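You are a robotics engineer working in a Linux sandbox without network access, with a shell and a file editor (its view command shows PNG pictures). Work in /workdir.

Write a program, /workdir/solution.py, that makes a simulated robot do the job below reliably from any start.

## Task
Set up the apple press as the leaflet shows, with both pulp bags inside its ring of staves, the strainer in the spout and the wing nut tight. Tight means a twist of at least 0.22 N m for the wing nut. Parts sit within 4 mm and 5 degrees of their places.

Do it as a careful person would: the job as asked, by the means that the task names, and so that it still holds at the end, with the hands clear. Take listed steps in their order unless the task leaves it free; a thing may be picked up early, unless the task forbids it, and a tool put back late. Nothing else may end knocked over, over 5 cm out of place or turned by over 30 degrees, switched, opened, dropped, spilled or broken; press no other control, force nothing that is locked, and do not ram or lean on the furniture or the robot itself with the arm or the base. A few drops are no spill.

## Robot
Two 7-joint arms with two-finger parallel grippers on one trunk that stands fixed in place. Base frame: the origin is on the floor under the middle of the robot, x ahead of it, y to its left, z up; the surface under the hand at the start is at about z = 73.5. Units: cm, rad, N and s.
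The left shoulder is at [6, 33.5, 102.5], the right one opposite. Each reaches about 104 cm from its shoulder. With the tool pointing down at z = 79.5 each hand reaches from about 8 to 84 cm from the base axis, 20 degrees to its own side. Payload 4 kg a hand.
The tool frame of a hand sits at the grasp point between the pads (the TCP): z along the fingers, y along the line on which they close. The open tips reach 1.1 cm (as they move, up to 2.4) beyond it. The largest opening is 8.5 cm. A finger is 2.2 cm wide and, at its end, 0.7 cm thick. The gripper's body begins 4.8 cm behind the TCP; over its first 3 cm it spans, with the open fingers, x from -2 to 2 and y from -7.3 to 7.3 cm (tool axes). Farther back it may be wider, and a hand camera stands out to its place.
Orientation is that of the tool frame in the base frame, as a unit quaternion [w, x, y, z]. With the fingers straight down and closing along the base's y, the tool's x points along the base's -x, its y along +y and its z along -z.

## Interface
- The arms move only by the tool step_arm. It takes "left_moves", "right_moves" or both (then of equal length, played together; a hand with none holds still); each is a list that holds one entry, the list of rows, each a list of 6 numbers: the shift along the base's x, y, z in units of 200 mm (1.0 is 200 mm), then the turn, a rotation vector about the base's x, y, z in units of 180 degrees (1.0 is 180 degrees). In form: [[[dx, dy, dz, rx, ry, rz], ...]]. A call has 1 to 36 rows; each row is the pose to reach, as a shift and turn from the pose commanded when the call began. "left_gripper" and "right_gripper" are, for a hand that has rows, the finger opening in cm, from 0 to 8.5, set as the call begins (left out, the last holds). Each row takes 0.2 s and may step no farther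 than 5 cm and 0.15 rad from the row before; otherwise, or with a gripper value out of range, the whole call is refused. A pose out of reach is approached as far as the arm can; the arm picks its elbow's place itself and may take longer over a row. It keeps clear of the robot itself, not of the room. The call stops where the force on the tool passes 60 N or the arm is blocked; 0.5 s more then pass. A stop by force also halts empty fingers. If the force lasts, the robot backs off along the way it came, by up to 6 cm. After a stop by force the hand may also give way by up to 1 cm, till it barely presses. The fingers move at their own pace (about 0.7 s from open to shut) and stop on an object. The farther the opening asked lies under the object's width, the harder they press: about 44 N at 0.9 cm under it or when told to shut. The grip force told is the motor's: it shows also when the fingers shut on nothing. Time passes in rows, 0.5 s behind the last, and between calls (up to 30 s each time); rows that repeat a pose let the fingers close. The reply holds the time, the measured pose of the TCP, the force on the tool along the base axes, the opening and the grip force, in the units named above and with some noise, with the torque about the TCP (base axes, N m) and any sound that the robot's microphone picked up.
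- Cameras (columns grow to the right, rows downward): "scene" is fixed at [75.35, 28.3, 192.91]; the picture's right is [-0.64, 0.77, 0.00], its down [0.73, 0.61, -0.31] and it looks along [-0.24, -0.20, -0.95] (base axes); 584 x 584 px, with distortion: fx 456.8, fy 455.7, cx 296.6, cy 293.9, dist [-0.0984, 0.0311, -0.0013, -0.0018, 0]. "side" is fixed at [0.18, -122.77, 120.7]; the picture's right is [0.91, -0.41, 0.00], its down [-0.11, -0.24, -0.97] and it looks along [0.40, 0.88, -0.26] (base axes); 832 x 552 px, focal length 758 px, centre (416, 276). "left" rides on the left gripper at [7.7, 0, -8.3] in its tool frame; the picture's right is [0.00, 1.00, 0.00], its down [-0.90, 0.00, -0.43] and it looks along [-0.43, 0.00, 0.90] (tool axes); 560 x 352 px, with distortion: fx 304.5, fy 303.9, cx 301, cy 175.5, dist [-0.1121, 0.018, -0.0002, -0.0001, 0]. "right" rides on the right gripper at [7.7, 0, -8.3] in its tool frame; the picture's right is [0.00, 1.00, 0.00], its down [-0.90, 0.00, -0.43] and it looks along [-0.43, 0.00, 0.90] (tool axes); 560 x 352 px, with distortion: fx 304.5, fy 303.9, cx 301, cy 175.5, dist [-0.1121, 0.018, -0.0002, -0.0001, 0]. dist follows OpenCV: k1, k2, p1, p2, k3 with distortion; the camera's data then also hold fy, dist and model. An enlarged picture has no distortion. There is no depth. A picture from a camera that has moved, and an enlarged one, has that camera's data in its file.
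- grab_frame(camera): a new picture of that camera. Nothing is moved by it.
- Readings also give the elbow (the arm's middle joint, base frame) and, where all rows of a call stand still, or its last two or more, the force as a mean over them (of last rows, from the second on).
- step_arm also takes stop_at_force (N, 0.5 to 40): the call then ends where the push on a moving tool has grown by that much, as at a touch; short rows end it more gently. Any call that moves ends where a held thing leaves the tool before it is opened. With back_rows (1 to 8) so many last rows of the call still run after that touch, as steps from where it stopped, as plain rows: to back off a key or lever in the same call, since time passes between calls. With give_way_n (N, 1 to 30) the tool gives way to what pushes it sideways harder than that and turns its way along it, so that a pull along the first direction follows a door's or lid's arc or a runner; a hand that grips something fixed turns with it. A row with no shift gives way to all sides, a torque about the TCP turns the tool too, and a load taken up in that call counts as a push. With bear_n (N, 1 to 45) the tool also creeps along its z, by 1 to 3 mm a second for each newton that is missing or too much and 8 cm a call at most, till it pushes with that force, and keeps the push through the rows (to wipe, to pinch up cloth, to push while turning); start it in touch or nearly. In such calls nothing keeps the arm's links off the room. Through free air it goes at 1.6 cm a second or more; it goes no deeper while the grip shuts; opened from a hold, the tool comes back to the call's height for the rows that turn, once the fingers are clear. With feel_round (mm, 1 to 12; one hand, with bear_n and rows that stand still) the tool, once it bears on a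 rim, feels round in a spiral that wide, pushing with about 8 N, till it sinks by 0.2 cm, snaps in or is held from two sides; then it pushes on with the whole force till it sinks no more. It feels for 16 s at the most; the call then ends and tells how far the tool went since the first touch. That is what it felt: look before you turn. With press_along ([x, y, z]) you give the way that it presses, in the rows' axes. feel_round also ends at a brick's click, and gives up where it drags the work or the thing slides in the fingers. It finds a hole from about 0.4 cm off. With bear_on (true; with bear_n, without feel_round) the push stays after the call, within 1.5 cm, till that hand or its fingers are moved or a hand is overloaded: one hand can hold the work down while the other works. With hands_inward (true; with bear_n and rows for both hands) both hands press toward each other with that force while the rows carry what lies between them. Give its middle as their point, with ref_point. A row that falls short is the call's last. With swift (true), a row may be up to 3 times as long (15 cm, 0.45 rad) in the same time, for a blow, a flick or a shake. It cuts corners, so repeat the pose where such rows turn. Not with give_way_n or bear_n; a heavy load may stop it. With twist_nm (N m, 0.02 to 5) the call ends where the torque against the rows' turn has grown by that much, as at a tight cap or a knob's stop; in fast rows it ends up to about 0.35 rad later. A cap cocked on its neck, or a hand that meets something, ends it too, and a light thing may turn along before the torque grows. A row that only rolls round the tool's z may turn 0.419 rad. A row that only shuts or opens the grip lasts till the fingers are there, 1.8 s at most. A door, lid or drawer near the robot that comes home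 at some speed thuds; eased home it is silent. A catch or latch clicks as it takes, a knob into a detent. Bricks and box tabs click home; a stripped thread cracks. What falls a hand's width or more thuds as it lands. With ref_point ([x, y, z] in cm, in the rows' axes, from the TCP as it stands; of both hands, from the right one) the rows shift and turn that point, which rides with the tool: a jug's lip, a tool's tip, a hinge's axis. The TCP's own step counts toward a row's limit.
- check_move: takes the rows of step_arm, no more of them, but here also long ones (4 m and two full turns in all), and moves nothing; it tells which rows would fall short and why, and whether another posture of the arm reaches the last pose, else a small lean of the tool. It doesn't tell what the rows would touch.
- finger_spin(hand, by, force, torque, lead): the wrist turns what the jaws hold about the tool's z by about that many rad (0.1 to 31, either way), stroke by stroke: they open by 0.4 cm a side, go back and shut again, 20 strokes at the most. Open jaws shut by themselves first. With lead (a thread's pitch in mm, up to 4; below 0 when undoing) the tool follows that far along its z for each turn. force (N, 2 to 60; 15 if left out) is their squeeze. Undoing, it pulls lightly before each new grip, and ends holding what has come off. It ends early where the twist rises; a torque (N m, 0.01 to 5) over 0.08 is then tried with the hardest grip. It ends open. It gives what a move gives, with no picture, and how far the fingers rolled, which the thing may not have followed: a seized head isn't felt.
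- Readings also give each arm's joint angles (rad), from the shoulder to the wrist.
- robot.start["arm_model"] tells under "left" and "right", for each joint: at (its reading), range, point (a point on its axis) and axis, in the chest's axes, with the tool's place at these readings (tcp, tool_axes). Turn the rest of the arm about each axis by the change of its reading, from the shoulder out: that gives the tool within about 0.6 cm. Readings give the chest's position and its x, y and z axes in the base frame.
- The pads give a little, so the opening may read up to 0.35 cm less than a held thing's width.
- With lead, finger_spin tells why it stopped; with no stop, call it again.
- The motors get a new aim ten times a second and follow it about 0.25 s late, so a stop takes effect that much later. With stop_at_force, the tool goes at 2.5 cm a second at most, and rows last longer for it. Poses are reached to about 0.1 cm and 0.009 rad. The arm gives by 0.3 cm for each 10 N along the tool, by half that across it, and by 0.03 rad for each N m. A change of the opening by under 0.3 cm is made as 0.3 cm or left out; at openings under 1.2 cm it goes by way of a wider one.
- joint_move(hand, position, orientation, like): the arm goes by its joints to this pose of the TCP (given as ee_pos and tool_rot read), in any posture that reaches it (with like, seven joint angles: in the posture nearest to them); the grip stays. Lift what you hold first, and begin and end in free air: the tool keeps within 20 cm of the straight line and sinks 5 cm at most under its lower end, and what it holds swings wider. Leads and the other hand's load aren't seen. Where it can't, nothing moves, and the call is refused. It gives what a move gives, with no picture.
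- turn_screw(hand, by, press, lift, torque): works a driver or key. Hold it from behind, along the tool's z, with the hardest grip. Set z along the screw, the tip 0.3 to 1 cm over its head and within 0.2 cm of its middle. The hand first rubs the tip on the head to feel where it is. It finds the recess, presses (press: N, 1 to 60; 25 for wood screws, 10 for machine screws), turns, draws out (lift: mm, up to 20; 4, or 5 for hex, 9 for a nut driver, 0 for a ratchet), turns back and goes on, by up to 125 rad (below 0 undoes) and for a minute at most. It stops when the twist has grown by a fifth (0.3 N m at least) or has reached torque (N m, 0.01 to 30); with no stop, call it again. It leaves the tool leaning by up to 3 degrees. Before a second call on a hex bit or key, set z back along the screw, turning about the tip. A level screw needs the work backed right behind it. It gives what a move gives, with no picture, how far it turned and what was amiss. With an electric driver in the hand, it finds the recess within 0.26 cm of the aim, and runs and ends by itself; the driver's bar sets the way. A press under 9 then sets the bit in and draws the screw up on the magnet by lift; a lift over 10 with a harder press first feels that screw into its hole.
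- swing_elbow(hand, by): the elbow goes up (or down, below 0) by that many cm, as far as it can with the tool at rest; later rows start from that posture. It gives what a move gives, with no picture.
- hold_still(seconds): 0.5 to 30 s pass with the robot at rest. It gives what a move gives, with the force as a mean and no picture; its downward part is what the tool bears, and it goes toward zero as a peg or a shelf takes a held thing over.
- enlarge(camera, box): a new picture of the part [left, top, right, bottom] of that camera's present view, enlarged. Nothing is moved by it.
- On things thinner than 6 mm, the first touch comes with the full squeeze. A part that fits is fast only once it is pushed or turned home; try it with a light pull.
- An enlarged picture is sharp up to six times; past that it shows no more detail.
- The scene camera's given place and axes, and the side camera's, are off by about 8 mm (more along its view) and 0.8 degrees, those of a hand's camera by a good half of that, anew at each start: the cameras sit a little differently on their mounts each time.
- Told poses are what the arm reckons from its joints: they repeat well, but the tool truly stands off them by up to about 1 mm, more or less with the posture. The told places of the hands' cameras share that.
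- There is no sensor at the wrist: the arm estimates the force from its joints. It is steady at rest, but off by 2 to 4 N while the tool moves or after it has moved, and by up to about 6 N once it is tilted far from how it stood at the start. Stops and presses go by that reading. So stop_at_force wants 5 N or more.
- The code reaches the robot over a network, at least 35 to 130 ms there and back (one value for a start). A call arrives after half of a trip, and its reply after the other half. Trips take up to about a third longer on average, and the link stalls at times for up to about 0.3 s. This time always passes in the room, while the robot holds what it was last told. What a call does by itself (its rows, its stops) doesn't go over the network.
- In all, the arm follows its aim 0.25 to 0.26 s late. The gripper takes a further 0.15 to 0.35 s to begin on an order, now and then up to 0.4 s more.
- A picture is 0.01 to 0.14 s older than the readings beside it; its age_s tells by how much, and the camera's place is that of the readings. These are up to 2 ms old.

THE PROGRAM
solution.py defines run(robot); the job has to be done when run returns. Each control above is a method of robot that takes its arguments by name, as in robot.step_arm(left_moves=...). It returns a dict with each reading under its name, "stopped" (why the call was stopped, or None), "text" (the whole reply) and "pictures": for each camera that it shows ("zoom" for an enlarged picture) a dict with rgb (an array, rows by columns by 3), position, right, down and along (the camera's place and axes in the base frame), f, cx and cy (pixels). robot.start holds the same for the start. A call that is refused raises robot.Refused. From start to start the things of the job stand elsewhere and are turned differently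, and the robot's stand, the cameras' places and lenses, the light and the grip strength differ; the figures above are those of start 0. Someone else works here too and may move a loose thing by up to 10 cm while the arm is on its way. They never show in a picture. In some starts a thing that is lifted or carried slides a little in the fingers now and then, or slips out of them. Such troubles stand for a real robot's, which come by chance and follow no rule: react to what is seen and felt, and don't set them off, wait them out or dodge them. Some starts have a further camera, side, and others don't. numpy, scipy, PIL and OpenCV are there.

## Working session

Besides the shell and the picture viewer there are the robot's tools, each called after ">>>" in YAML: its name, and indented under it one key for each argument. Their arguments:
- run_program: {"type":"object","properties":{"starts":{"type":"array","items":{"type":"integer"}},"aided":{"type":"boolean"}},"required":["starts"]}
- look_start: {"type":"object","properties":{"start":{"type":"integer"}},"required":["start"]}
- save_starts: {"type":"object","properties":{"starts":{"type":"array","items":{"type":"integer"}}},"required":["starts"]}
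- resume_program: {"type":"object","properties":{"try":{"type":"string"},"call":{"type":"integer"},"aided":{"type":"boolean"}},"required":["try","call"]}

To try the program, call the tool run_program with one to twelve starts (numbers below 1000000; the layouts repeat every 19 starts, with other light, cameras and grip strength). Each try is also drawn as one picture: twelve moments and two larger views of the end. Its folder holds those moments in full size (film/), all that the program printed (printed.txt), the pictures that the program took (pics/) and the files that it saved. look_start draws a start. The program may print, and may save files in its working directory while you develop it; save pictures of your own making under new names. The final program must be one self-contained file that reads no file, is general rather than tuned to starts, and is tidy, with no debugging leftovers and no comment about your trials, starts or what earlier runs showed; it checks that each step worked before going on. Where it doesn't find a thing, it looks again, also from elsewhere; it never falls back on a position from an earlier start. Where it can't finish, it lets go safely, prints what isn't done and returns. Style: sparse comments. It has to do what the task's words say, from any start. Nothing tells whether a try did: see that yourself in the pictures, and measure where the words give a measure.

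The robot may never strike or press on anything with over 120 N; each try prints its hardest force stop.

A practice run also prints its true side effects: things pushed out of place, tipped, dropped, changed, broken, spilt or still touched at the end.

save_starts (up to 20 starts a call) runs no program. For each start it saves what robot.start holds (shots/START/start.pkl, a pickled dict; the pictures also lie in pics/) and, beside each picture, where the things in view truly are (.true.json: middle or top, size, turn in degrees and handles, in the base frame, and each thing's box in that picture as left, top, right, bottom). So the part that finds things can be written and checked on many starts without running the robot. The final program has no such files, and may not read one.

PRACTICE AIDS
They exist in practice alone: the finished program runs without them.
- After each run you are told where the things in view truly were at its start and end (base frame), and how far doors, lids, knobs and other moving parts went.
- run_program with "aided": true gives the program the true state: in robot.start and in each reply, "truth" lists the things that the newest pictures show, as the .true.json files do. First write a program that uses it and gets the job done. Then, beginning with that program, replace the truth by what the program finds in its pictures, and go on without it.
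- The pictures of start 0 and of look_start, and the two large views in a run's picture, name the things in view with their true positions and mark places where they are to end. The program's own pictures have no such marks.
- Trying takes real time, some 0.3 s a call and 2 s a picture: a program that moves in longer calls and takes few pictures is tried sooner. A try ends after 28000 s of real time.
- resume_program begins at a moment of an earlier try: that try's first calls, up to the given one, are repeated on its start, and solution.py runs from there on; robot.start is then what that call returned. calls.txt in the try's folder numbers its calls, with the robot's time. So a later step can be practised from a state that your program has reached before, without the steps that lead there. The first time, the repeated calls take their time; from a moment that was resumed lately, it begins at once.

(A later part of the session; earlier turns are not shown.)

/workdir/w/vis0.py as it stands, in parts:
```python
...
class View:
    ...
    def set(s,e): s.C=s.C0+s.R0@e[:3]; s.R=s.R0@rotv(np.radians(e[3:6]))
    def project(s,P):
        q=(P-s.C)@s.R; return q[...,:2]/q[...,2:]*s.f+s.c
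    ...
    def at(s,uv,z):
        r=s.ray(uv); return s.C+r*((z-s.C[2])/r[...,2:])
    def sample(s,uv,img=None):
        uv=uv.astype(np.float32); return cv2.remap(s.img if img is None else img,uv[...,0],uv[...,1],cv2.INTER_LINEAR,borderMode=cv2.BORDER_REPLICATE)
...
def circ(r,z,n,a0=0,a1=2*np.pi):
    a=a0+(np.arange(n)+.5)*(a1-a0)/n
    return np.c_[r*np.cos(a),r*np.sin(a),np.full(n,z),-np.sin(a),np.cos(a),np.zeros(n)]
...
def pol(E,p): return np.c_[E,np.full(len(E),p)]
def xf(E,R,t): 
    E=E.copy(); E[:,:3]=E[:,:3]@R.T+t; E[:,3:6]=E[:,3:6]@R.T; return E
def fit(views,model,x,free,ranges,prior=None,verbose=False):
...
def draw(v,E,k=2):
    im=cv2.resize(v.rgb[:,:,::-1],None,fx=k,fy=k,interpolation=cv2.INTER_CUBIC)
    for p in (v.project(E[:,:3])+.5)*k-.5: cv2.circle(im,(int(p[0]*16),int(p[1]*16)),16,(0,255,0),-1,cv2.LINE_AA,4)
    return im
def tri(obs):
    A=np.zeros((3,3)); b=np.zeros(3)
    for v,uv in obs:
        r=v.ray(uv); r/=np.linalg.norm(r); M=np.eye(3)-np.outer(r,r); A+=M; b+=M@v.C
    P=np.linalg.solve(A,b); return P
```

View /workdir/w/a.png

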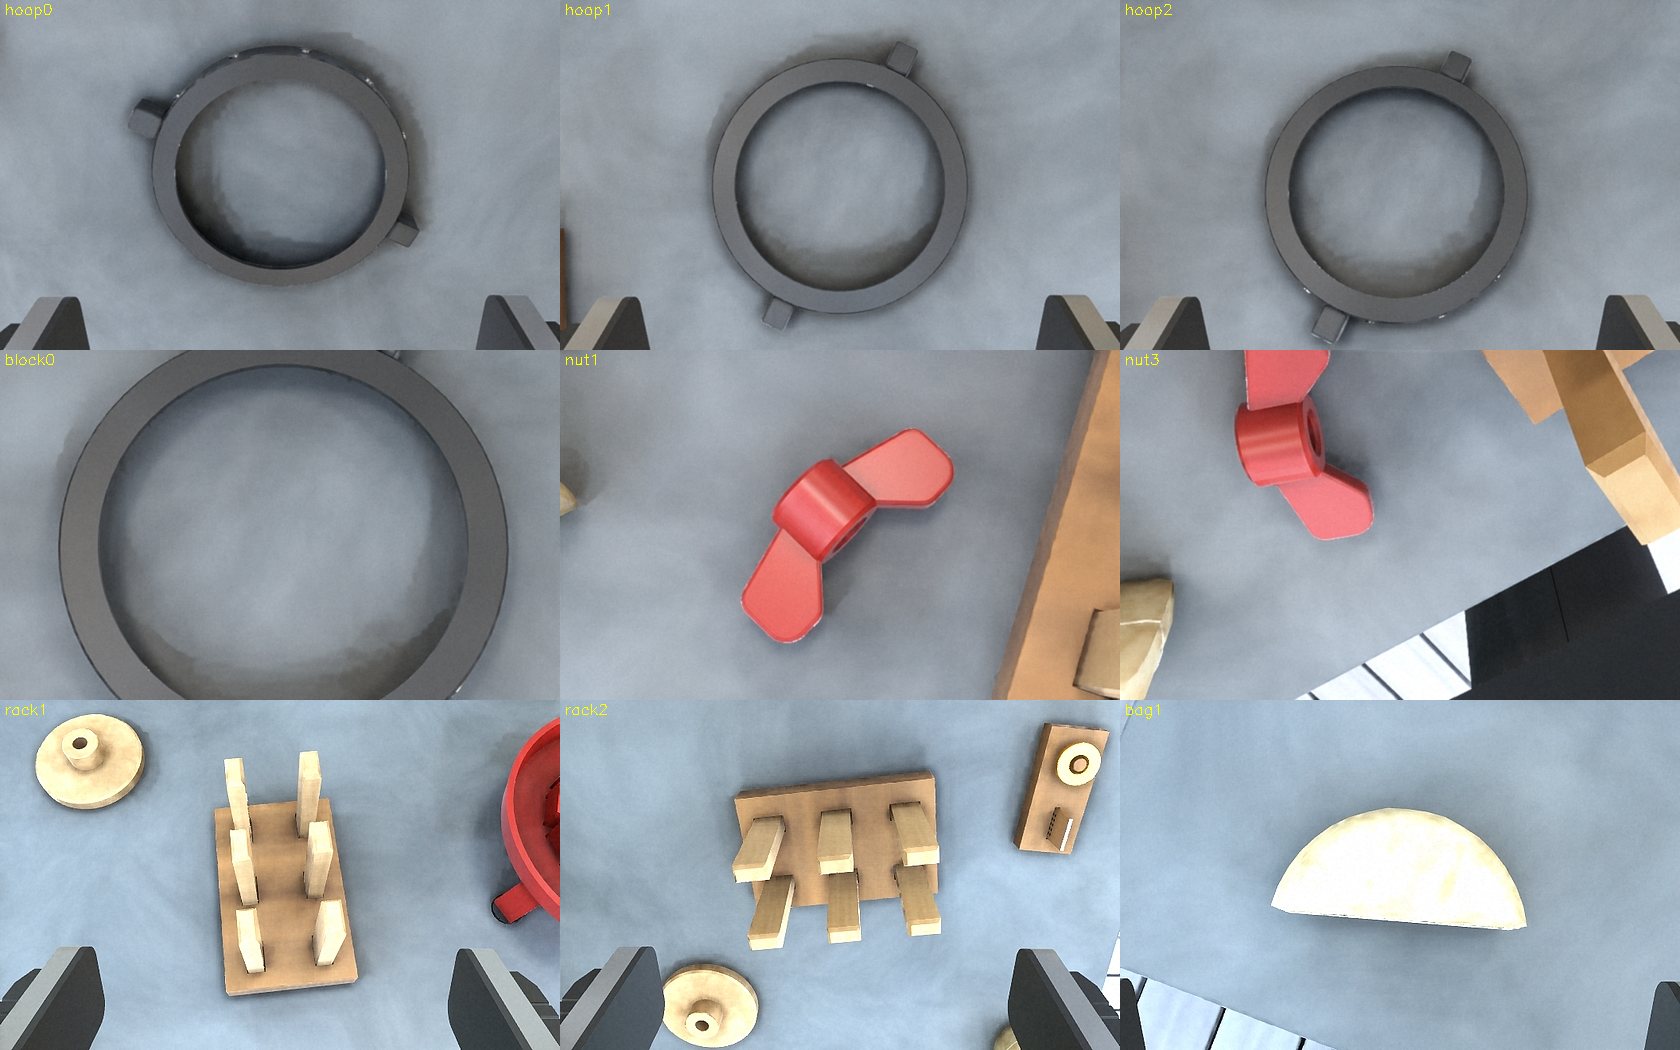

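```bash
cd /workdir/w; cat > g5.py <<'E'
from vis0 import *
o=pickle.load(open('../runs/004_start0/out.pkl','rb'))
o3=pickle.load(open('../runs/003_start0/out.pkl','rb'))
V={k:View(p,'tool') for k,p in o.items()}
HL=np.array([.145,.389,-.059,-.158,-.397,-.237]); HR=np.array([-.032,-.35,.506,.126,-.178,.227])
for k,v in V.items(): v.set(HL if o[k]['side']=='left' else HR)
for k,p in o3.items():
    if not k.startswith('s_'): V[k]=View(p); V[k].set(HR if k[:3] in('hoo','blo','nut') else HL)
def T(*a): return tri([(V[a[i]],a[i+1]) for i in range(0,len(a),2)])
ims=[]
def circles(names,c,rz,rg=[.2,.15,.1,.08,.06,.05]):
    vs=[V[n] for n in names]
    def m(x,i,v): return xf(np.vstack([pol(circ(x[2+2*k],x[3+2*k],60),0) for k in range(len(rz))]),np.eye(3),[x[0],x[1],0])
    x=fit(vs,m,np.r_[c,np.ravel(rz)],range(2+2*len(rz)),rg,verbose=True); print(names[0],x); ims.append(draw(vs[-1],m(x,0,0),1))
    return x
if __name__=='__main__':
    circles(['plate0','plate1'],[65.03,47.72],[(.66,76.9),(1.55,76.9),(4.8,74.6)])
    circles(['tray0','tray2'],[34.15,22.68],[(.72,76.2),(1.6,76.2)])
    c=T('hoop0',(281,169),'hoop1',(280,186)); print(c)
    circles(['hoop0','hoop1','hoop2','block0'],c[:2],[(5.9,75.6),(7.1,75.6)],[.4,.3,.2,.1,.08,.06,.05])
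    print('lug',T('hoop1',(335,41),'hoop0',(129,115)),T('hoop1',(358,51),'hoop0',(141,97)), V['hoop1'].at([[335,41],[358,51],[328,62],[203,322],[226,331]],75.4))
    print('block',V['block_top'].at([[275,188],[198,188],[353,188],[255,188],[248,188],[302,188]],77))
    print('rack',T('rack0',(213,82),'rack1',(215,108)),T('rack0',(333,68),'rack1',(328,98)),T('rack0',(355,256),'rack1',(358,276)),T('rack0',(234,269),'rack1',(225,290)))
    print('bag',T('bag0',(156,205),'bag1',(151,206)),T('bag0',(404,224),'bag1',(406,226)),V['bag0'].at([[156,205],[404,224],[283,108],[278,214],[200,140],[360,140]],79.0))
    print('nut tips',T('nut0',(355,82),'nut2',(166,135)),T('nut0',(180,265),'nut2',(369,238)),T('nut0',(397,122),'nut2',(205,176)),T('nut0',(222,303),'nut2',(330,268)))
    def rectify(v,c,z,half=5,s=56):
        g=np.mgrid[-half:half:1/s,-half:half:1/s]; P=np.stack([c[0]-g[0],c[1]-g[1],np.full(g[0].shape,z)],-1)
        im=v.sample(v.project(P))[:,:,::-1].astype(np.uint8).copy()
        for k in range(0,2*half):
            cv2.line(im,(k*s,0),(k*s,2*half*s),(0,255,0),1); cv2.line(im,(0,k*s),(2*half*s,k*s),(0,255,0),1)
        return im
    a=np.hstack([rectify(V[n],(36,-5.5),74.8) for n in('nut0','nut_top','nut2')])
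    cv2.imwrite('a.png',np.vstack([np.hstack(ims),a]))
E
python3 g5.py
```

```text
med res [0.005 0.012] inl [0.906 0.972]
plate0 [65.047 47.742  0.654 76.874  1.596 76.827  4.89  74.712]
med res [0.003 0.006] inl [0.992 0.825]
tray0 [34.156 22.71   0.737 76.307  1.564 76.266]
[ 50.84  -37.791  73.536]
med res [0.02  0.018 0.012 0.012] inl [0.758 0.892 0.825 0.7  ]
hoop0 [ 50.84  -37.747   5.893  75.367   7.087  75.365]
lug [ 51.182 -33.04   95.699] [ 51.213 -32.751  97.221] [[ 58.939 -40.855  75.4  ]
 [ 58.383 -42.137  75.4  ]
 [ 57.771 -40.467  75.4  ]
 [ 43.235 -33.499  75.4  ]
 [ 42.734 -34.788  75.4  ]]
block [[ 31.44  -29.539  77.   ]
 [ 31.428 -31.912  77.   ]
 [ 31.451 -27.135  77.   ]
 [ 31.436 -30.155  77.   ]
 [ 31.435 -30.371  77.   ]
 [ 31.444 -28.707  77.   ]]
rack [58.763 35.434 76.449] [60.011 25.746 76.042] [44.719 23.907 76.225] [43.602 33.767 76.414]
bag [30.48  57.77  78.543] [33.077 48.754 78.289] [[30.539 57.684 79.   ]
 [33.086 48.894 79.   ]
 [35.52  54.548 79.   ]
 [31.806 53.356 79.   ]
 [33.351 56.998 79.   ]
 [35.408 51.489 79.   ]]
nut tips [35.933 -5.92  74.408] [35.363 -2.764 81.678] [36.835 -8.588 71.103] [34.902 -3.96  81.719]
```

View /workdir/w/a.png

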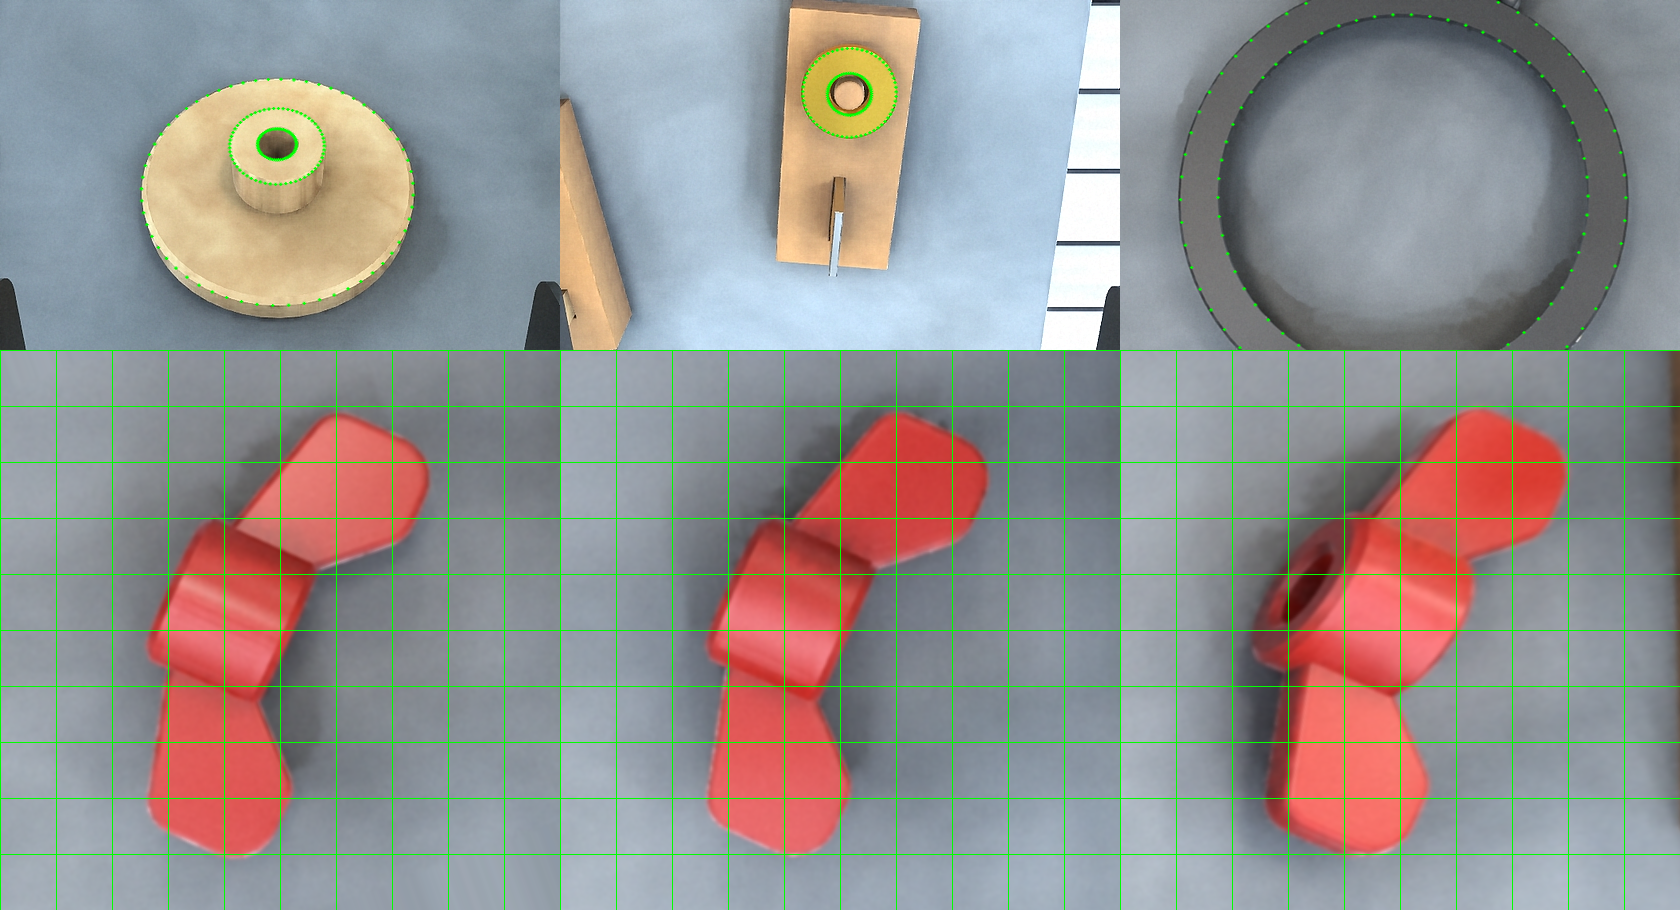

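```bash
cd /workdir; mkdir -p src
cat > src/00_head.py <<'E'
"""Sets up the apple press: strainer, bags, staves, hoop, plate, block, washer, wing nut."""
import cv2
import numpy as np
from scipy.spatial.transform import Rotation

PI = np.pi
rad = np.radians
UP = np.array([0.0, 0.0, 1.0])
TABLE = 73.5


class Trouble(Exception):
    """A step did not work out; the job may try it again."""


def rot_z(a):
    c, s = np.cos(a), np.sin(a)
    return np.array([[c, -s, 0], [s, c, 0], [0, 0, 1.0]])


def rot_y(a):
    c, s = np.cos(a), np.sin(a)
    return np.array([[c, 0, s], [0, 1.0, 0], [-s, 0, c]])


def rot_v(v):
    return cv2.Rodrigues(np.asarray(v, float))[0]


def log_r(R):
    return Rotation.from_matrix(R).as_rotvec()


def wrap(a, period=2 * PI):
    return (a + period / 2) % period - period / 2


def norm(v):
    return float(np.linalg.norm(v))


def at_z(p, z):
    return np.array([p[0], p[1], z], float)


def heading(a):
    return np.array([np.cos(a), np.sin(a), 0.0])


def hand_rot(yaw, pitch=0.0):
    """Fingers down, camera behind the heading yaw; pitch swings the fingers under the camera."""
    return rot_z(yaw) @ rot_y(pitch) @ np.diag([-1.0, 1.0, -1.0])

E
cat > src/10_arm.py <<'E'

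# ---------------------------------------------------------------- arms

MOUNT_P = np.array([7.7, 0.0, -8.3])
MOUNT_R = rot_y(-np.arcsin(0.43)) @ rot_z(PI / 2)


def reach(gap):
    """How far the finger tips stand beyond the TCP at this opening."""
    return 2.42 - 5.7 * (1 - np.sqrt(1 - ((gap / 2 - 0.6) / 5.7) ** 2))


class Arm:
    def __init__(self, robot, side):
        self.robot, self.side = robot, side
        self.mirror = np.diag([1.0, 1.0 if side == "left" else -1.0, 1.0])
        model = robot.start["arm_model"][side]
        points = np.array(model["point"])
        self.shoulder = points[1] + robot.start["chest position"]
        self.upper, self.fore = norm(points[3] - points[1]), norm(points[5] - points[3])
        self.hand = norm(points[5] - model["tcp"])
        self.low, self.high = np.array(model["range"]).T
        self.cam_error = np.zeros(6)
        self.read(robot.start)

    def read(self, reply):
        s = self.side
        w, x, y, z = reply[s + "_tool_rot"]
        self.R = Rotation.from_quat([x, y, z, w]).as_matrix()
        self.p = np.array(reply[s + "_ee_pos"], float)
        self.q = np.array(reply[s + "_joint angles"], float)
        self.force = np.array(reply[s + "_force"], float)
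        self.torque = np.array(reply[s + "_torque"], float)
        self.gap = reply[s + "_finger_gap"]
        self.stopped, self.text = reply["stopped"], reply["text"]

    def forward(self, q):
        """Elbow, TCP and tool axes at these joint angles."""
        R = rot_z(-q[0]) @ rot_y(q[1])
        elbow = self.upper * R[:, 2]
        R = R @ rot_z(q[2]) @ rot_y(q[3])
        wrist = elbow + self.fore * R[:, 2]
        R = R @ rot_z(q[4]) @ rot_y(q[5]) @ rot_z(q[6] + PI)
        M = self.mirror
        return self.shoulder + M @ elbow, self.shoulder + M @ (wrist + self.hand * R[:, 2]), M @ R @ M

    def solve(self, p, R, swivels=(0.3, 0.0, 0.6, -0.3, 0.9)):
        """Joint angles with the elbow up and a cost that grows near the limits, or (None, inf)."""
        M = self.mirror
        w = M @ (p - self.hand * R[:, 2] - self.shoulder)
        d, a, b = norm(w), self.upper, self.fore
        if not 26.0 < d < a + b - 0.35:
            return None, np.inf
        u = w / d
        up = UP - u[2] * u
        up /= norm(up)
        along = (a * a - b * b + d * d) / (2 * d)
        best = None, np.inf
        for swivel in swivels:
            e = along * u + np.sqrt(a * a - along ** 2) * (np.cos(swivel) * up + np.sin(swivel) * np.cross(up, u))
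            q1, q2 = -np.arctan2(e[1], e[0]), np.arccos(e[2] / a)
            F = rot_z(-q1) @ rot_y(q2)
            f = F.T @ (w - e) / b
            q3, q4 = np.arctan2(f[1], f[0]), np.arccos(np.clip(f[2], -1, 1))
            W = (F @ rot_z(q3) @ rot_y(q4)).T @ M @ R @ M
            q5, q6 = np.arctan2(W[1, 2], W[0, 2]), np.arccos(np.clip(W[2, 2], -1, 1))
            q = np.array([q1, q2, q3, q4, q5, q6, wrap(np.arctan2(W[2, 1], -W[2, 0]) - PI)])
            room = np.minimum(q - self.low, self.high - q)
            if room.min() < 0.06:
                continue
            tight = np.maximum(0, 1 - np.r_[room, q2, q6, q4 - 0.15] / 0.4)
            cost = 2 * (tight ** 2).sum() + 0.5 * (swivel - 0.3) ** 2 + 0.3 * max(0, abs(q5) - 1.2) ** 2
            if cost < best[1]:
                best = q, cost
            if cost < 0.05:
                break
        return best

    def joint_to(self, p, R, q):
        x, y, z, w = Rotation.from_matrix(R).as_quat()
        self.read(self.robot.joint_move(hand=self.side, position=[float(v) for v in p],
                                        orientation=[float(v) for v in (w, x, y, z)], like=[float(v) for v in q]))

    def play(self, poses, grip=None, **options):
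        """One call through these TCP poses."""
        rows = [[float(v) for v in np.r_[(p - self.p) / 20, log_r(R @ self.R.T) / PI]] for p, R in poses]
        options[self.side + "_moves"] = [rows]
        if grip is not None:
            options[self.side + "_gripper"] = float(np.clip(grip, 0, 8.5))
        self.read(self.robot.step_arm(**options))

    def line(self, p, R=None, step=3.0, hold=1, **options):
        R = self.R if R is None else R
        shift, turn = p - self.p, log_r(R @ self.R.T)
        n = int(np.clip(np.ceil(max(norm(shift) / step, norm(turn) / 0.12)), 1, 36 - hold))
        parts = [k / n for k in range(1, n + 1)] + [1] * hold
        self.play([(self.p + t * shift, rot_v(t * turn) @ self.R) for t in parts], **options)

    def settle(self, p, R, tolerance=0.025):
        for _ in range(4):
            if norm(p - self.p) < tolerance and norm(log_r(R @ self.R.T)) < 0.004:
                return
            self.line(p, R)

    def jaws(self, opening):
        self.play([(self.p, self.R)] * 2, grip=opening)

E
cat > w/dbg.py <<'E'

import pickle
np.set_printoptions(precision=3,suppress=True,linewidth=150)
OUT={}
def snap(arm,name,k=2.,cx=301,cy=175):
    p=arm.robot.enlarge(camera=arm.side,box=[cx-280/k,cy-176/k,cx+280/k,cy+176/k])['pictures']['zoom']
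    p['tp']=arm.p; p['tR']=arm.R; p['side']=arm.side; OUT[name]=p; cv2.imwrite(name+'.png',p['rgb'][:,:,::-1])
def side(robot,name,P,half=8,cam='side'):
    c=SIDE.get(cam) or robot.start['pictures'].get(cam) or robot.grab_frame(camera=cam)['pictures'][cam]; SIDE[cam]=c
    d=np.array(P)-c['position']; z=d@c['along']; u=c['cx']+c['f']*(d@c['right'])/z; v=c['cy']+c['f']*(d@c['down'])/z; h=half*c['f']/z
    H,W=c['rgb'].shape[:2]; w=h*W/H
    u=np.clip(u,w,W-w); v=np.clip(v,h,H-h)
    p=robot.enlarge(camera=cam,box=[float(u-w),float(v-h),float(u+w),float(v+h)])['pictures']['zoom']; OUT[name]=p; cv2.imwrite(name+'.png',p['rgb'][:,:,::-1])
SIDE={}
def dump(): pickle.dump(OUT,open('out.pkl','wb'))
def st(a,tag=''):
    extra=[l for l in a.text.split('\n') if not any(l.startswith(k) for k in('left_','right_','chest','time_s','left joints','right joints'))]
    print(tag,a.text.split('\n')[0][8:],a.p,'gap',a.gap,'F',a.force,'T',a.torque,a.stopped or '',extra or '')
E
cat src/00_head.py src/10_arm.py w/dbg.py > solution.py; cat >> solution.py <<'E'
def run(robot):
    L,R=Arm(robot,'left'),Arm(robot,'right')
    for a in (L,R): print(a.forward(a.q)[1]-a.p, log_r(a.forward(a.q)[2]@a.R.T))
    def go(a,p,Rm):
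        p=np.array(p,float); q,c=a.solve(p,Rm); a.joint_to(p,Rm,q); st(a,'jm'); print('   ',c,q,a.q-q,a.p-p,log_r(a.R@Rm.T))
        a.settle(p,Rm); print('    settled',a.p-p,log_r(a.R@Rm.T),a.text.split('\n')[0])
    go(L,[30,55,110],hand_rot(PI))
    P=[30,-50,122]
    az=np.arctan2(-50+122.77,30)
    go(R,P,hand_rot(az+PI))
    print(R.text)
    for g in (8.5,4.8,2.6,1.2,0):
        R.jaws(g); st(R,'jaw'); side(robot,f'g{g}',np.array(P)+[0,0,4],9)
    snap(R,'fing0',2,301,240)
    go(R,P,hand_rot(az+PI/2)); side(robot,'gs',np.array(P)+[0,0,8],14)
    R.jaws(2.6); snap(R,'fing1',2,301,240)
    go(R,[50,-20,100],hand_rot(2.,.3)); go(R,[40,-10,90],hand_rot(-2.,0)); go(R,[28,-50,110],hand_rot(PI))
    go(L,[56,2,100],hand_rot(1.)); go(L,[68.7,2.7,97],hand_rot(PI-.45,.15)); go(L,[35,25,95],hand_rot(-2.))
    dump()
E
```

```text
(no output)
```

>>> run_program:
  starts: [0]

```text
start 0: the program ran to its end; ended at 97 s after 56 calls; force stops 0; side effects: none; picture: runs/005_start0/film.png
truly, at the start (base frame, cm): apple press pan middle [54.5, 2.1, 83.4], turned -90.0 degrees; beech stave middle [46.2, 31.7, 79.6], turned 6.0 degrees; beech stave middle [51.5, 32.3, 79.6], turned 6.0 degrees; beech stave middle [56.9, 32.9, 79.6], turned 6.0 degrees; beech stave middle [46.8, 26.5, 79.6], turned 6.0 degrees; beech stave middle [52.1, 27.1, 79.6], turned 6.0 degrees; beech stave middle [57.5, 27.7, 79.6], turned 6.0 degrees; beech stave middle [34.9, -14.0, 79.6], turned 1.0 degrees; beech stave middle [40.3, -13.9, 79.6], turned 1.0 degrees; beech stave middle [45.7, -13.8, 79.6], turned 1.0 degrees; beech stave middle [35.0, -19.2, 79.6], turned 1.0 degrees; beech stave middle [40.4, -19.1, 79.6], turned 1.0 degrees; beech stave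 middle [45.8, -19.0, 79.6], turned 1.0 degrees; apple pulp bag middle [34.2, 8.1, 76.5], turned 154.0 degrees; apple pulp bag middle [33.6, 53.8, 76.5], turned 16.0 degrees; spout strainer middle [34.6, 27.8, 75.8], turned -95.0 degrees
truly, at the end (base frame, cm): apple press pan middle [54.5, 2.1, 83.4], turned -90.0 degrees; beech stave middle [46.2, 31.7, 79.6], turned 6.0 degrees; beech stave middle [51.5, 32.3, 79.6], turned 6.0 degrees; beech stave middle [56.9, 32.9, 79.6], turned 6.0 degrees; beech stave middle [46.8, 26.5, 79.6], turned 6.0 degrees; beech stave middle [52.1, 27.1, 79.6], turned 6.0 degrees; beech stave middle [57.5, 27.7, 79.6], turned 6.0 degrees; beech stave middle [34.9, -14.0, 79.6], turned 1.0 degrees; beech stave middle [40.3, -13.9, 79.6], turned 1.0 degrees; beech stave middle [45.7, -13.8, 79.6], turned 1.0 degrees; beech stave middle [35.0, -19.2, 79.6], turned 1.0 degrees; beech stave middle [40.4, -19.1, 79.6], turned 1.0 degrees; beech stave middle [45.8, -19.0, 79.6], turned 1.0 degrees; apple pulp bag middle [34.2, 8.1, 76.5], turned 154.0 degrees; apple pulp bag middle [33.6, 53.8, 76.5], turned 16.0 degrees; spout strainer middle [34.6, 27.8, 75.8], turned -95.0 degrees
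 F [-0.9  0.2  0.7] T [ 0.06 -0.03  0.14]  
jaw 22.1 [ 29.98 -49.99 121.96] gap 4.83 F [-0.9  0.2  0.7] T [ 0.06 -0.03  0.14]  
jaw 23.6 [ 29.98 -49.99 121.96] gap 2.64 F [-0.9  0.1  0.7] T [ 0.07 -0.04  0.14]  
jaw 25.2 [ 29.98 -49.99 121.96] gap 1.23 F [-1.   0.1  0.6] T [ 0.07 -0.05  0.14]  
jaw 26.7 [ 29.98 -49.99 121.96] gap 0.0 F [-1.   0.1  0.7] T [ 0.07 -0.05  0.13]  
jm 32.3 [ 29.94 -50.01 122.  ] gap 0.0 F [-0.9  0.4  0.4] T [-0.01 -0.04 -0.05]  
    1.0237739122517675 [-1.98   0.305 -1.901  1.323  0.305  1.905 -0.224] [ 0.079  0.002  0.133 -0.028  0.009 -0.01   0.056] [-0.06 -0.01  0.  ] [ 0.002  0.002 -0.003]
    settled [-0.03  0.03  0.  ] [-0.001 -0.004 -0.003] time_s: 36.3
jm 44.0 [ 50.03 -19.98  99.98] gap 2.61 F [-1.3 -0.4  1.5] T [ 0.18 -0.16  0.13]  
    0.0 [ 0.092  0.462 -0.608  1.539  0.567  1.333 -1.97 ] [ 0.004  0.007  0.02  -0.007 -0.005 -0.007  0.019] [ 0.03  0.02 -0.02] [0.001 0.006 0.002]
    settled [-0.02  0.04 -0.05] [0.002 0.001 0.003] time_s: 48.0
jm 55.1 [40.01 -9.93 90.01] gap 2.61 F [ 0.5 -0.4  1.4] T [ 0.14  0.11 -0.1 ]  
    0.0 [ 0.162  0.484 -0.62   1.836  0.344  0.93   0.206] [ 0.004  0.01   0.014 -0.005 -0.002 -0.001  0.012] [0.01 0.07 0.01] [-0.002  0.003  0.   ]
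    settled [ 0.04 -0.02  0.07] [ 0.005 -0.004 -0.001] time_s: 59.0
jm 65.5 [ 27.96 -49.99 110.  ] gap 2.61 F [ 0.6  0.9 -0.5] T [0.01 0.16 0.  ]  
    0.05202184624384676 [-2.186  0.376 -2.025  1.765  0.337  1.549  0.125] [ 0.076  0.02   0.107 -0.025  0.033 -0.006  0.032] [-0.04  0.01  0.  ] [-0.    -0.002  0.002]
    settled [-0.02  0.01  0.  ] [-0.    -0.002  0.002] time_s: 66.5
jm 73.1 [55.95  1.93 99.97] gap 8.52 F [ 1.1  0.3 -0.6] T [0.02 0.16 0.17]  
    0.0 [ 0.393  0.746 -0.403  0.947  0.27   1.493  1.424] [-0.014  0.008 -0.014 -0.001  0.011 -0.001  0.002] [-0.05 -0.07 -0.03] [-0.     0.004  0.002]
    settled [-0.02  0.01  0.02] [-0.001  0.002  0.002] time_s: 77.1
jm 82.3 [68.69  2.75 96.95] gap 8.52 F [2.1 1.  0.6] T [-0.12  0.29  0.19]  
    0.0 [ 0.36   0.947 -0.347  0.636  0.297  1.438 -0.115] [-0.013  0.002 -0.009  0.008  0.007 -0.007  0.005] [-0.01  0.05 -0.05] [-0.     0.002 -0.001]
    settled [-0.03  0.02 -0.01] [-0.001  0.     0.001] time_s: 86.3
jm 92.5 [34.97 24.95 95.  ] gap 8.52 F [ 1.3 -0.5 -0.2] T [0.19 0.21 0.23]  
    0.045 [-0.848  0.463 -1.536  2.082  0.524  1.102 -2.08 ] [ 0.045 -0.023  0.121 -0.024 -0.025 -0.032  0.083] [-0.03 -0.05  0.  ] [0.002 0.001 0.002]
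    settled [-0.01  0.    0.01] [0.    0.007 0.004] time_s: 96.5
```

```bash
cd /workdir/runs/005_start0; head -8 printed.txt | cut -c1-250; cat > ../../w/g6.py <<'E'
import sys; sys.path.insert(0,'/workdir/w')
from vis0 import *
o=pickle.load(open('out.pkl','rb'))
P=np.array([29.98,-49.99,121.96]); az=np.arctan2(-50+122.77,30); y=np.array([np.sin(az),-np.cos(az),0])
ims=[]
for n in ['g8.5','g4.8','g2.6','g1.2','gs']:
    v=View(o[n]); s=24 if n!='gs' else 24
    g=np.mgrid[-6:18:1/s,-(10 if n!='gs' else 14):(10 if n!='gs' else 14):1/s]; Q=P+g[1][...,None]*y+np.array([0,0,1.])*(12-g[0])[...,None]
    im=v.sample(v.project(Q),v.rgb.astype(np.float32))[:,:,::-1]; im=(255*(im/255)**.6).astype(np.uint8).copy()
    for k in range(0,30,2):
        cv2.line(im,(k*s,0),(k*s,1000),(0,0,255),1); cv2.line(im,(0,k*s),(1000,k*s),(0,0,255),1)
    ims.append(im)
a=np.hstack(ims[:3]); b=np.hstack(ims[3:]); b=np.pad(b,((0,0),(0,a.shape[1]-b.shape[1]),(0,0)))
cv2.imwrite('/workdir/w/a.png',np.vstack([a[100:],b]))
E
python3 ../../w/g6.py
```

```text
[ 0.779  0.462 -0.214] [ 0.    -0.001  0.001]
[ 1.14  -0.472 -0.319] [ 0.001 -0.    -0.001]
jm 7.2 [ 29.96  55.07 109.98] gap 8.52 F [ 1.3  0.7 -0.4] T [0.03 0.14 0.23]  
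    0.05162091420502272 [-2.007  0.377 -1.747  1.663  0.371  1.55   0.238] [ 0.087  0.009  0.129 -0.038  0.009 -0.011  0.048] [-0.04  0.07 -0.02] [-0.006  0.     0.   ]
    settled [0.   0.05 0.05] [ 0.004 -0.     0.   ] time_s: 11.2
jm 15.4 [ 30.01 -50.03 121.97] gap 8.52 F [-1.8  1.1  0.5] T [ 0.   -0.13  0.11]  
    1.0237739122517675 [-1.98   0.305 -1.901  1.323  0.305  1.905  1.347] [ 0.088  0.013  0.114 -0.024  0.028 -0.008  0.035] [ 0.01 -0.03 -0.03] [-0.003  0.001 -0.003]
    settled [-0.02  0.02 -0.04] [-0.004  0.002 -0.   ] time_s: 19.4
```

View /workdir/w/a.png

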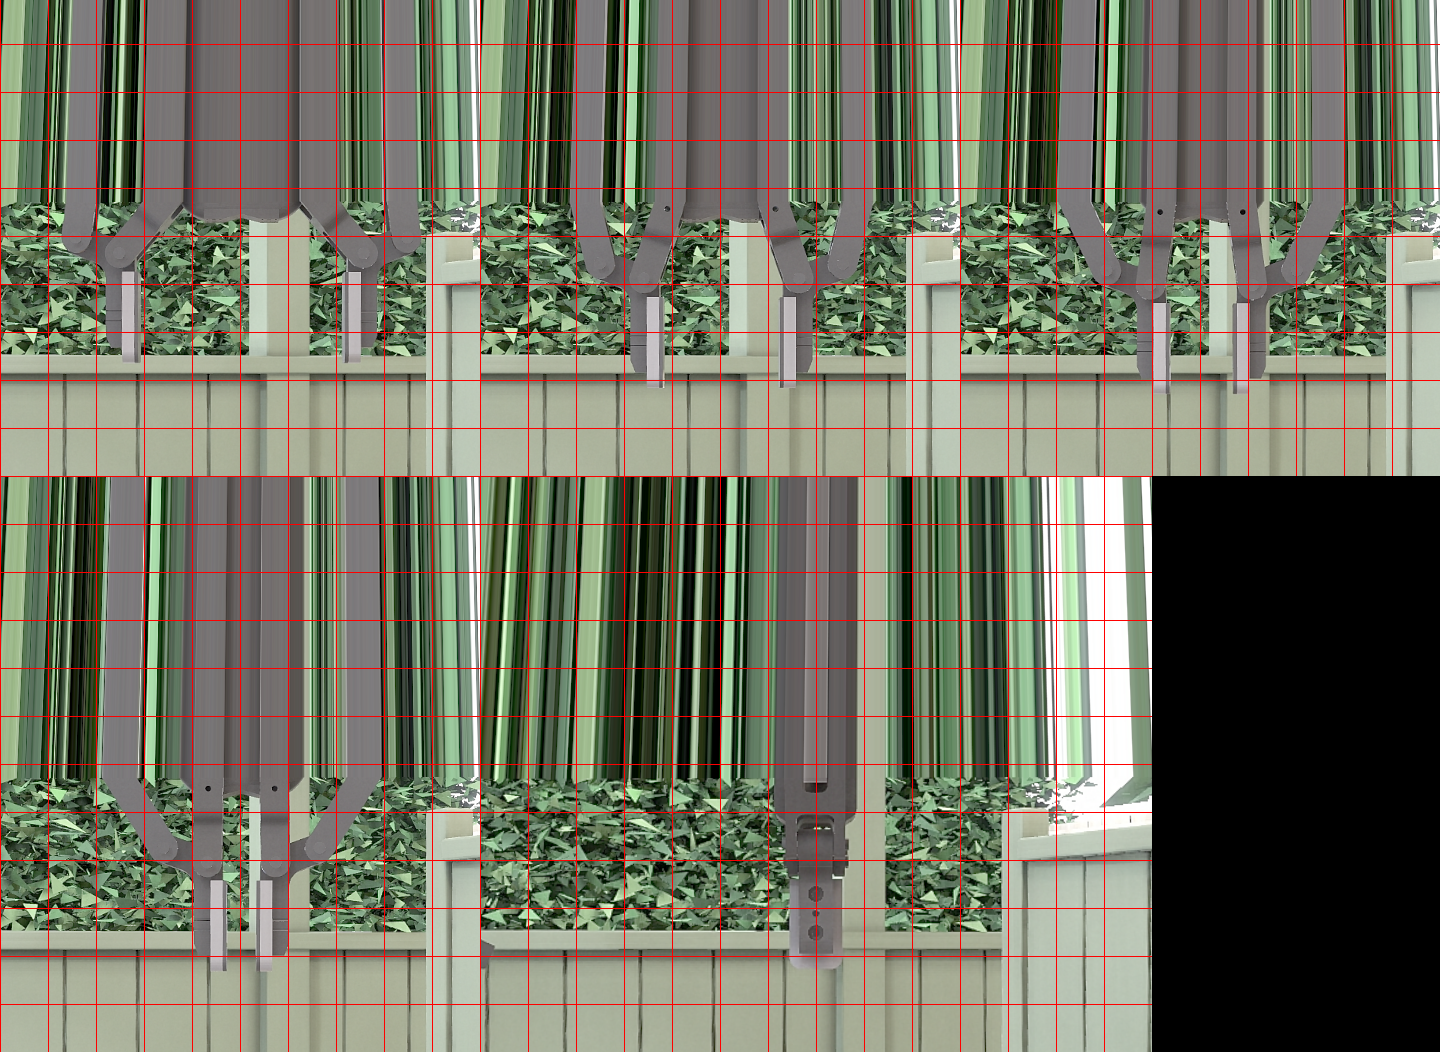

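```bash
cd /workdir
cat src/00_head.py src/10_arm.py w/dbg.py > solution.py; cat >> solution.py <<'E'
def run(robot):
    L,R=Arm(robot,'left'),Arm(robot,'right')
    Rm=hand_rot(PI,np.arcsin(.43))
    def go(a,c):
        p=np.array(c,float)-Rm@MOUNT_P; q,cost=a.solve(p,Rm); a.joint_to(p,Rm,q)
    def shot(a,n):
        p=robot.grab_frame(camera=a.side)['pictures'][a.side]; p['tp']=a.p; p['side']=a.side; OUT[n]=p
    go(R,(42,-28,120)); go(L,(42,16,120)); shot(R,'r0'); shot(L,'l0')
    go(R,(64,-28,120)); go(L,(64,16,120)); shot(R,'r1'); shot(L,'l1')
    go(L,(64,52,120)); shot(L,'l2'); go(L,(42,52,120)); shot(L,'l3')
    dump()
E
```

```text
(no output)
```

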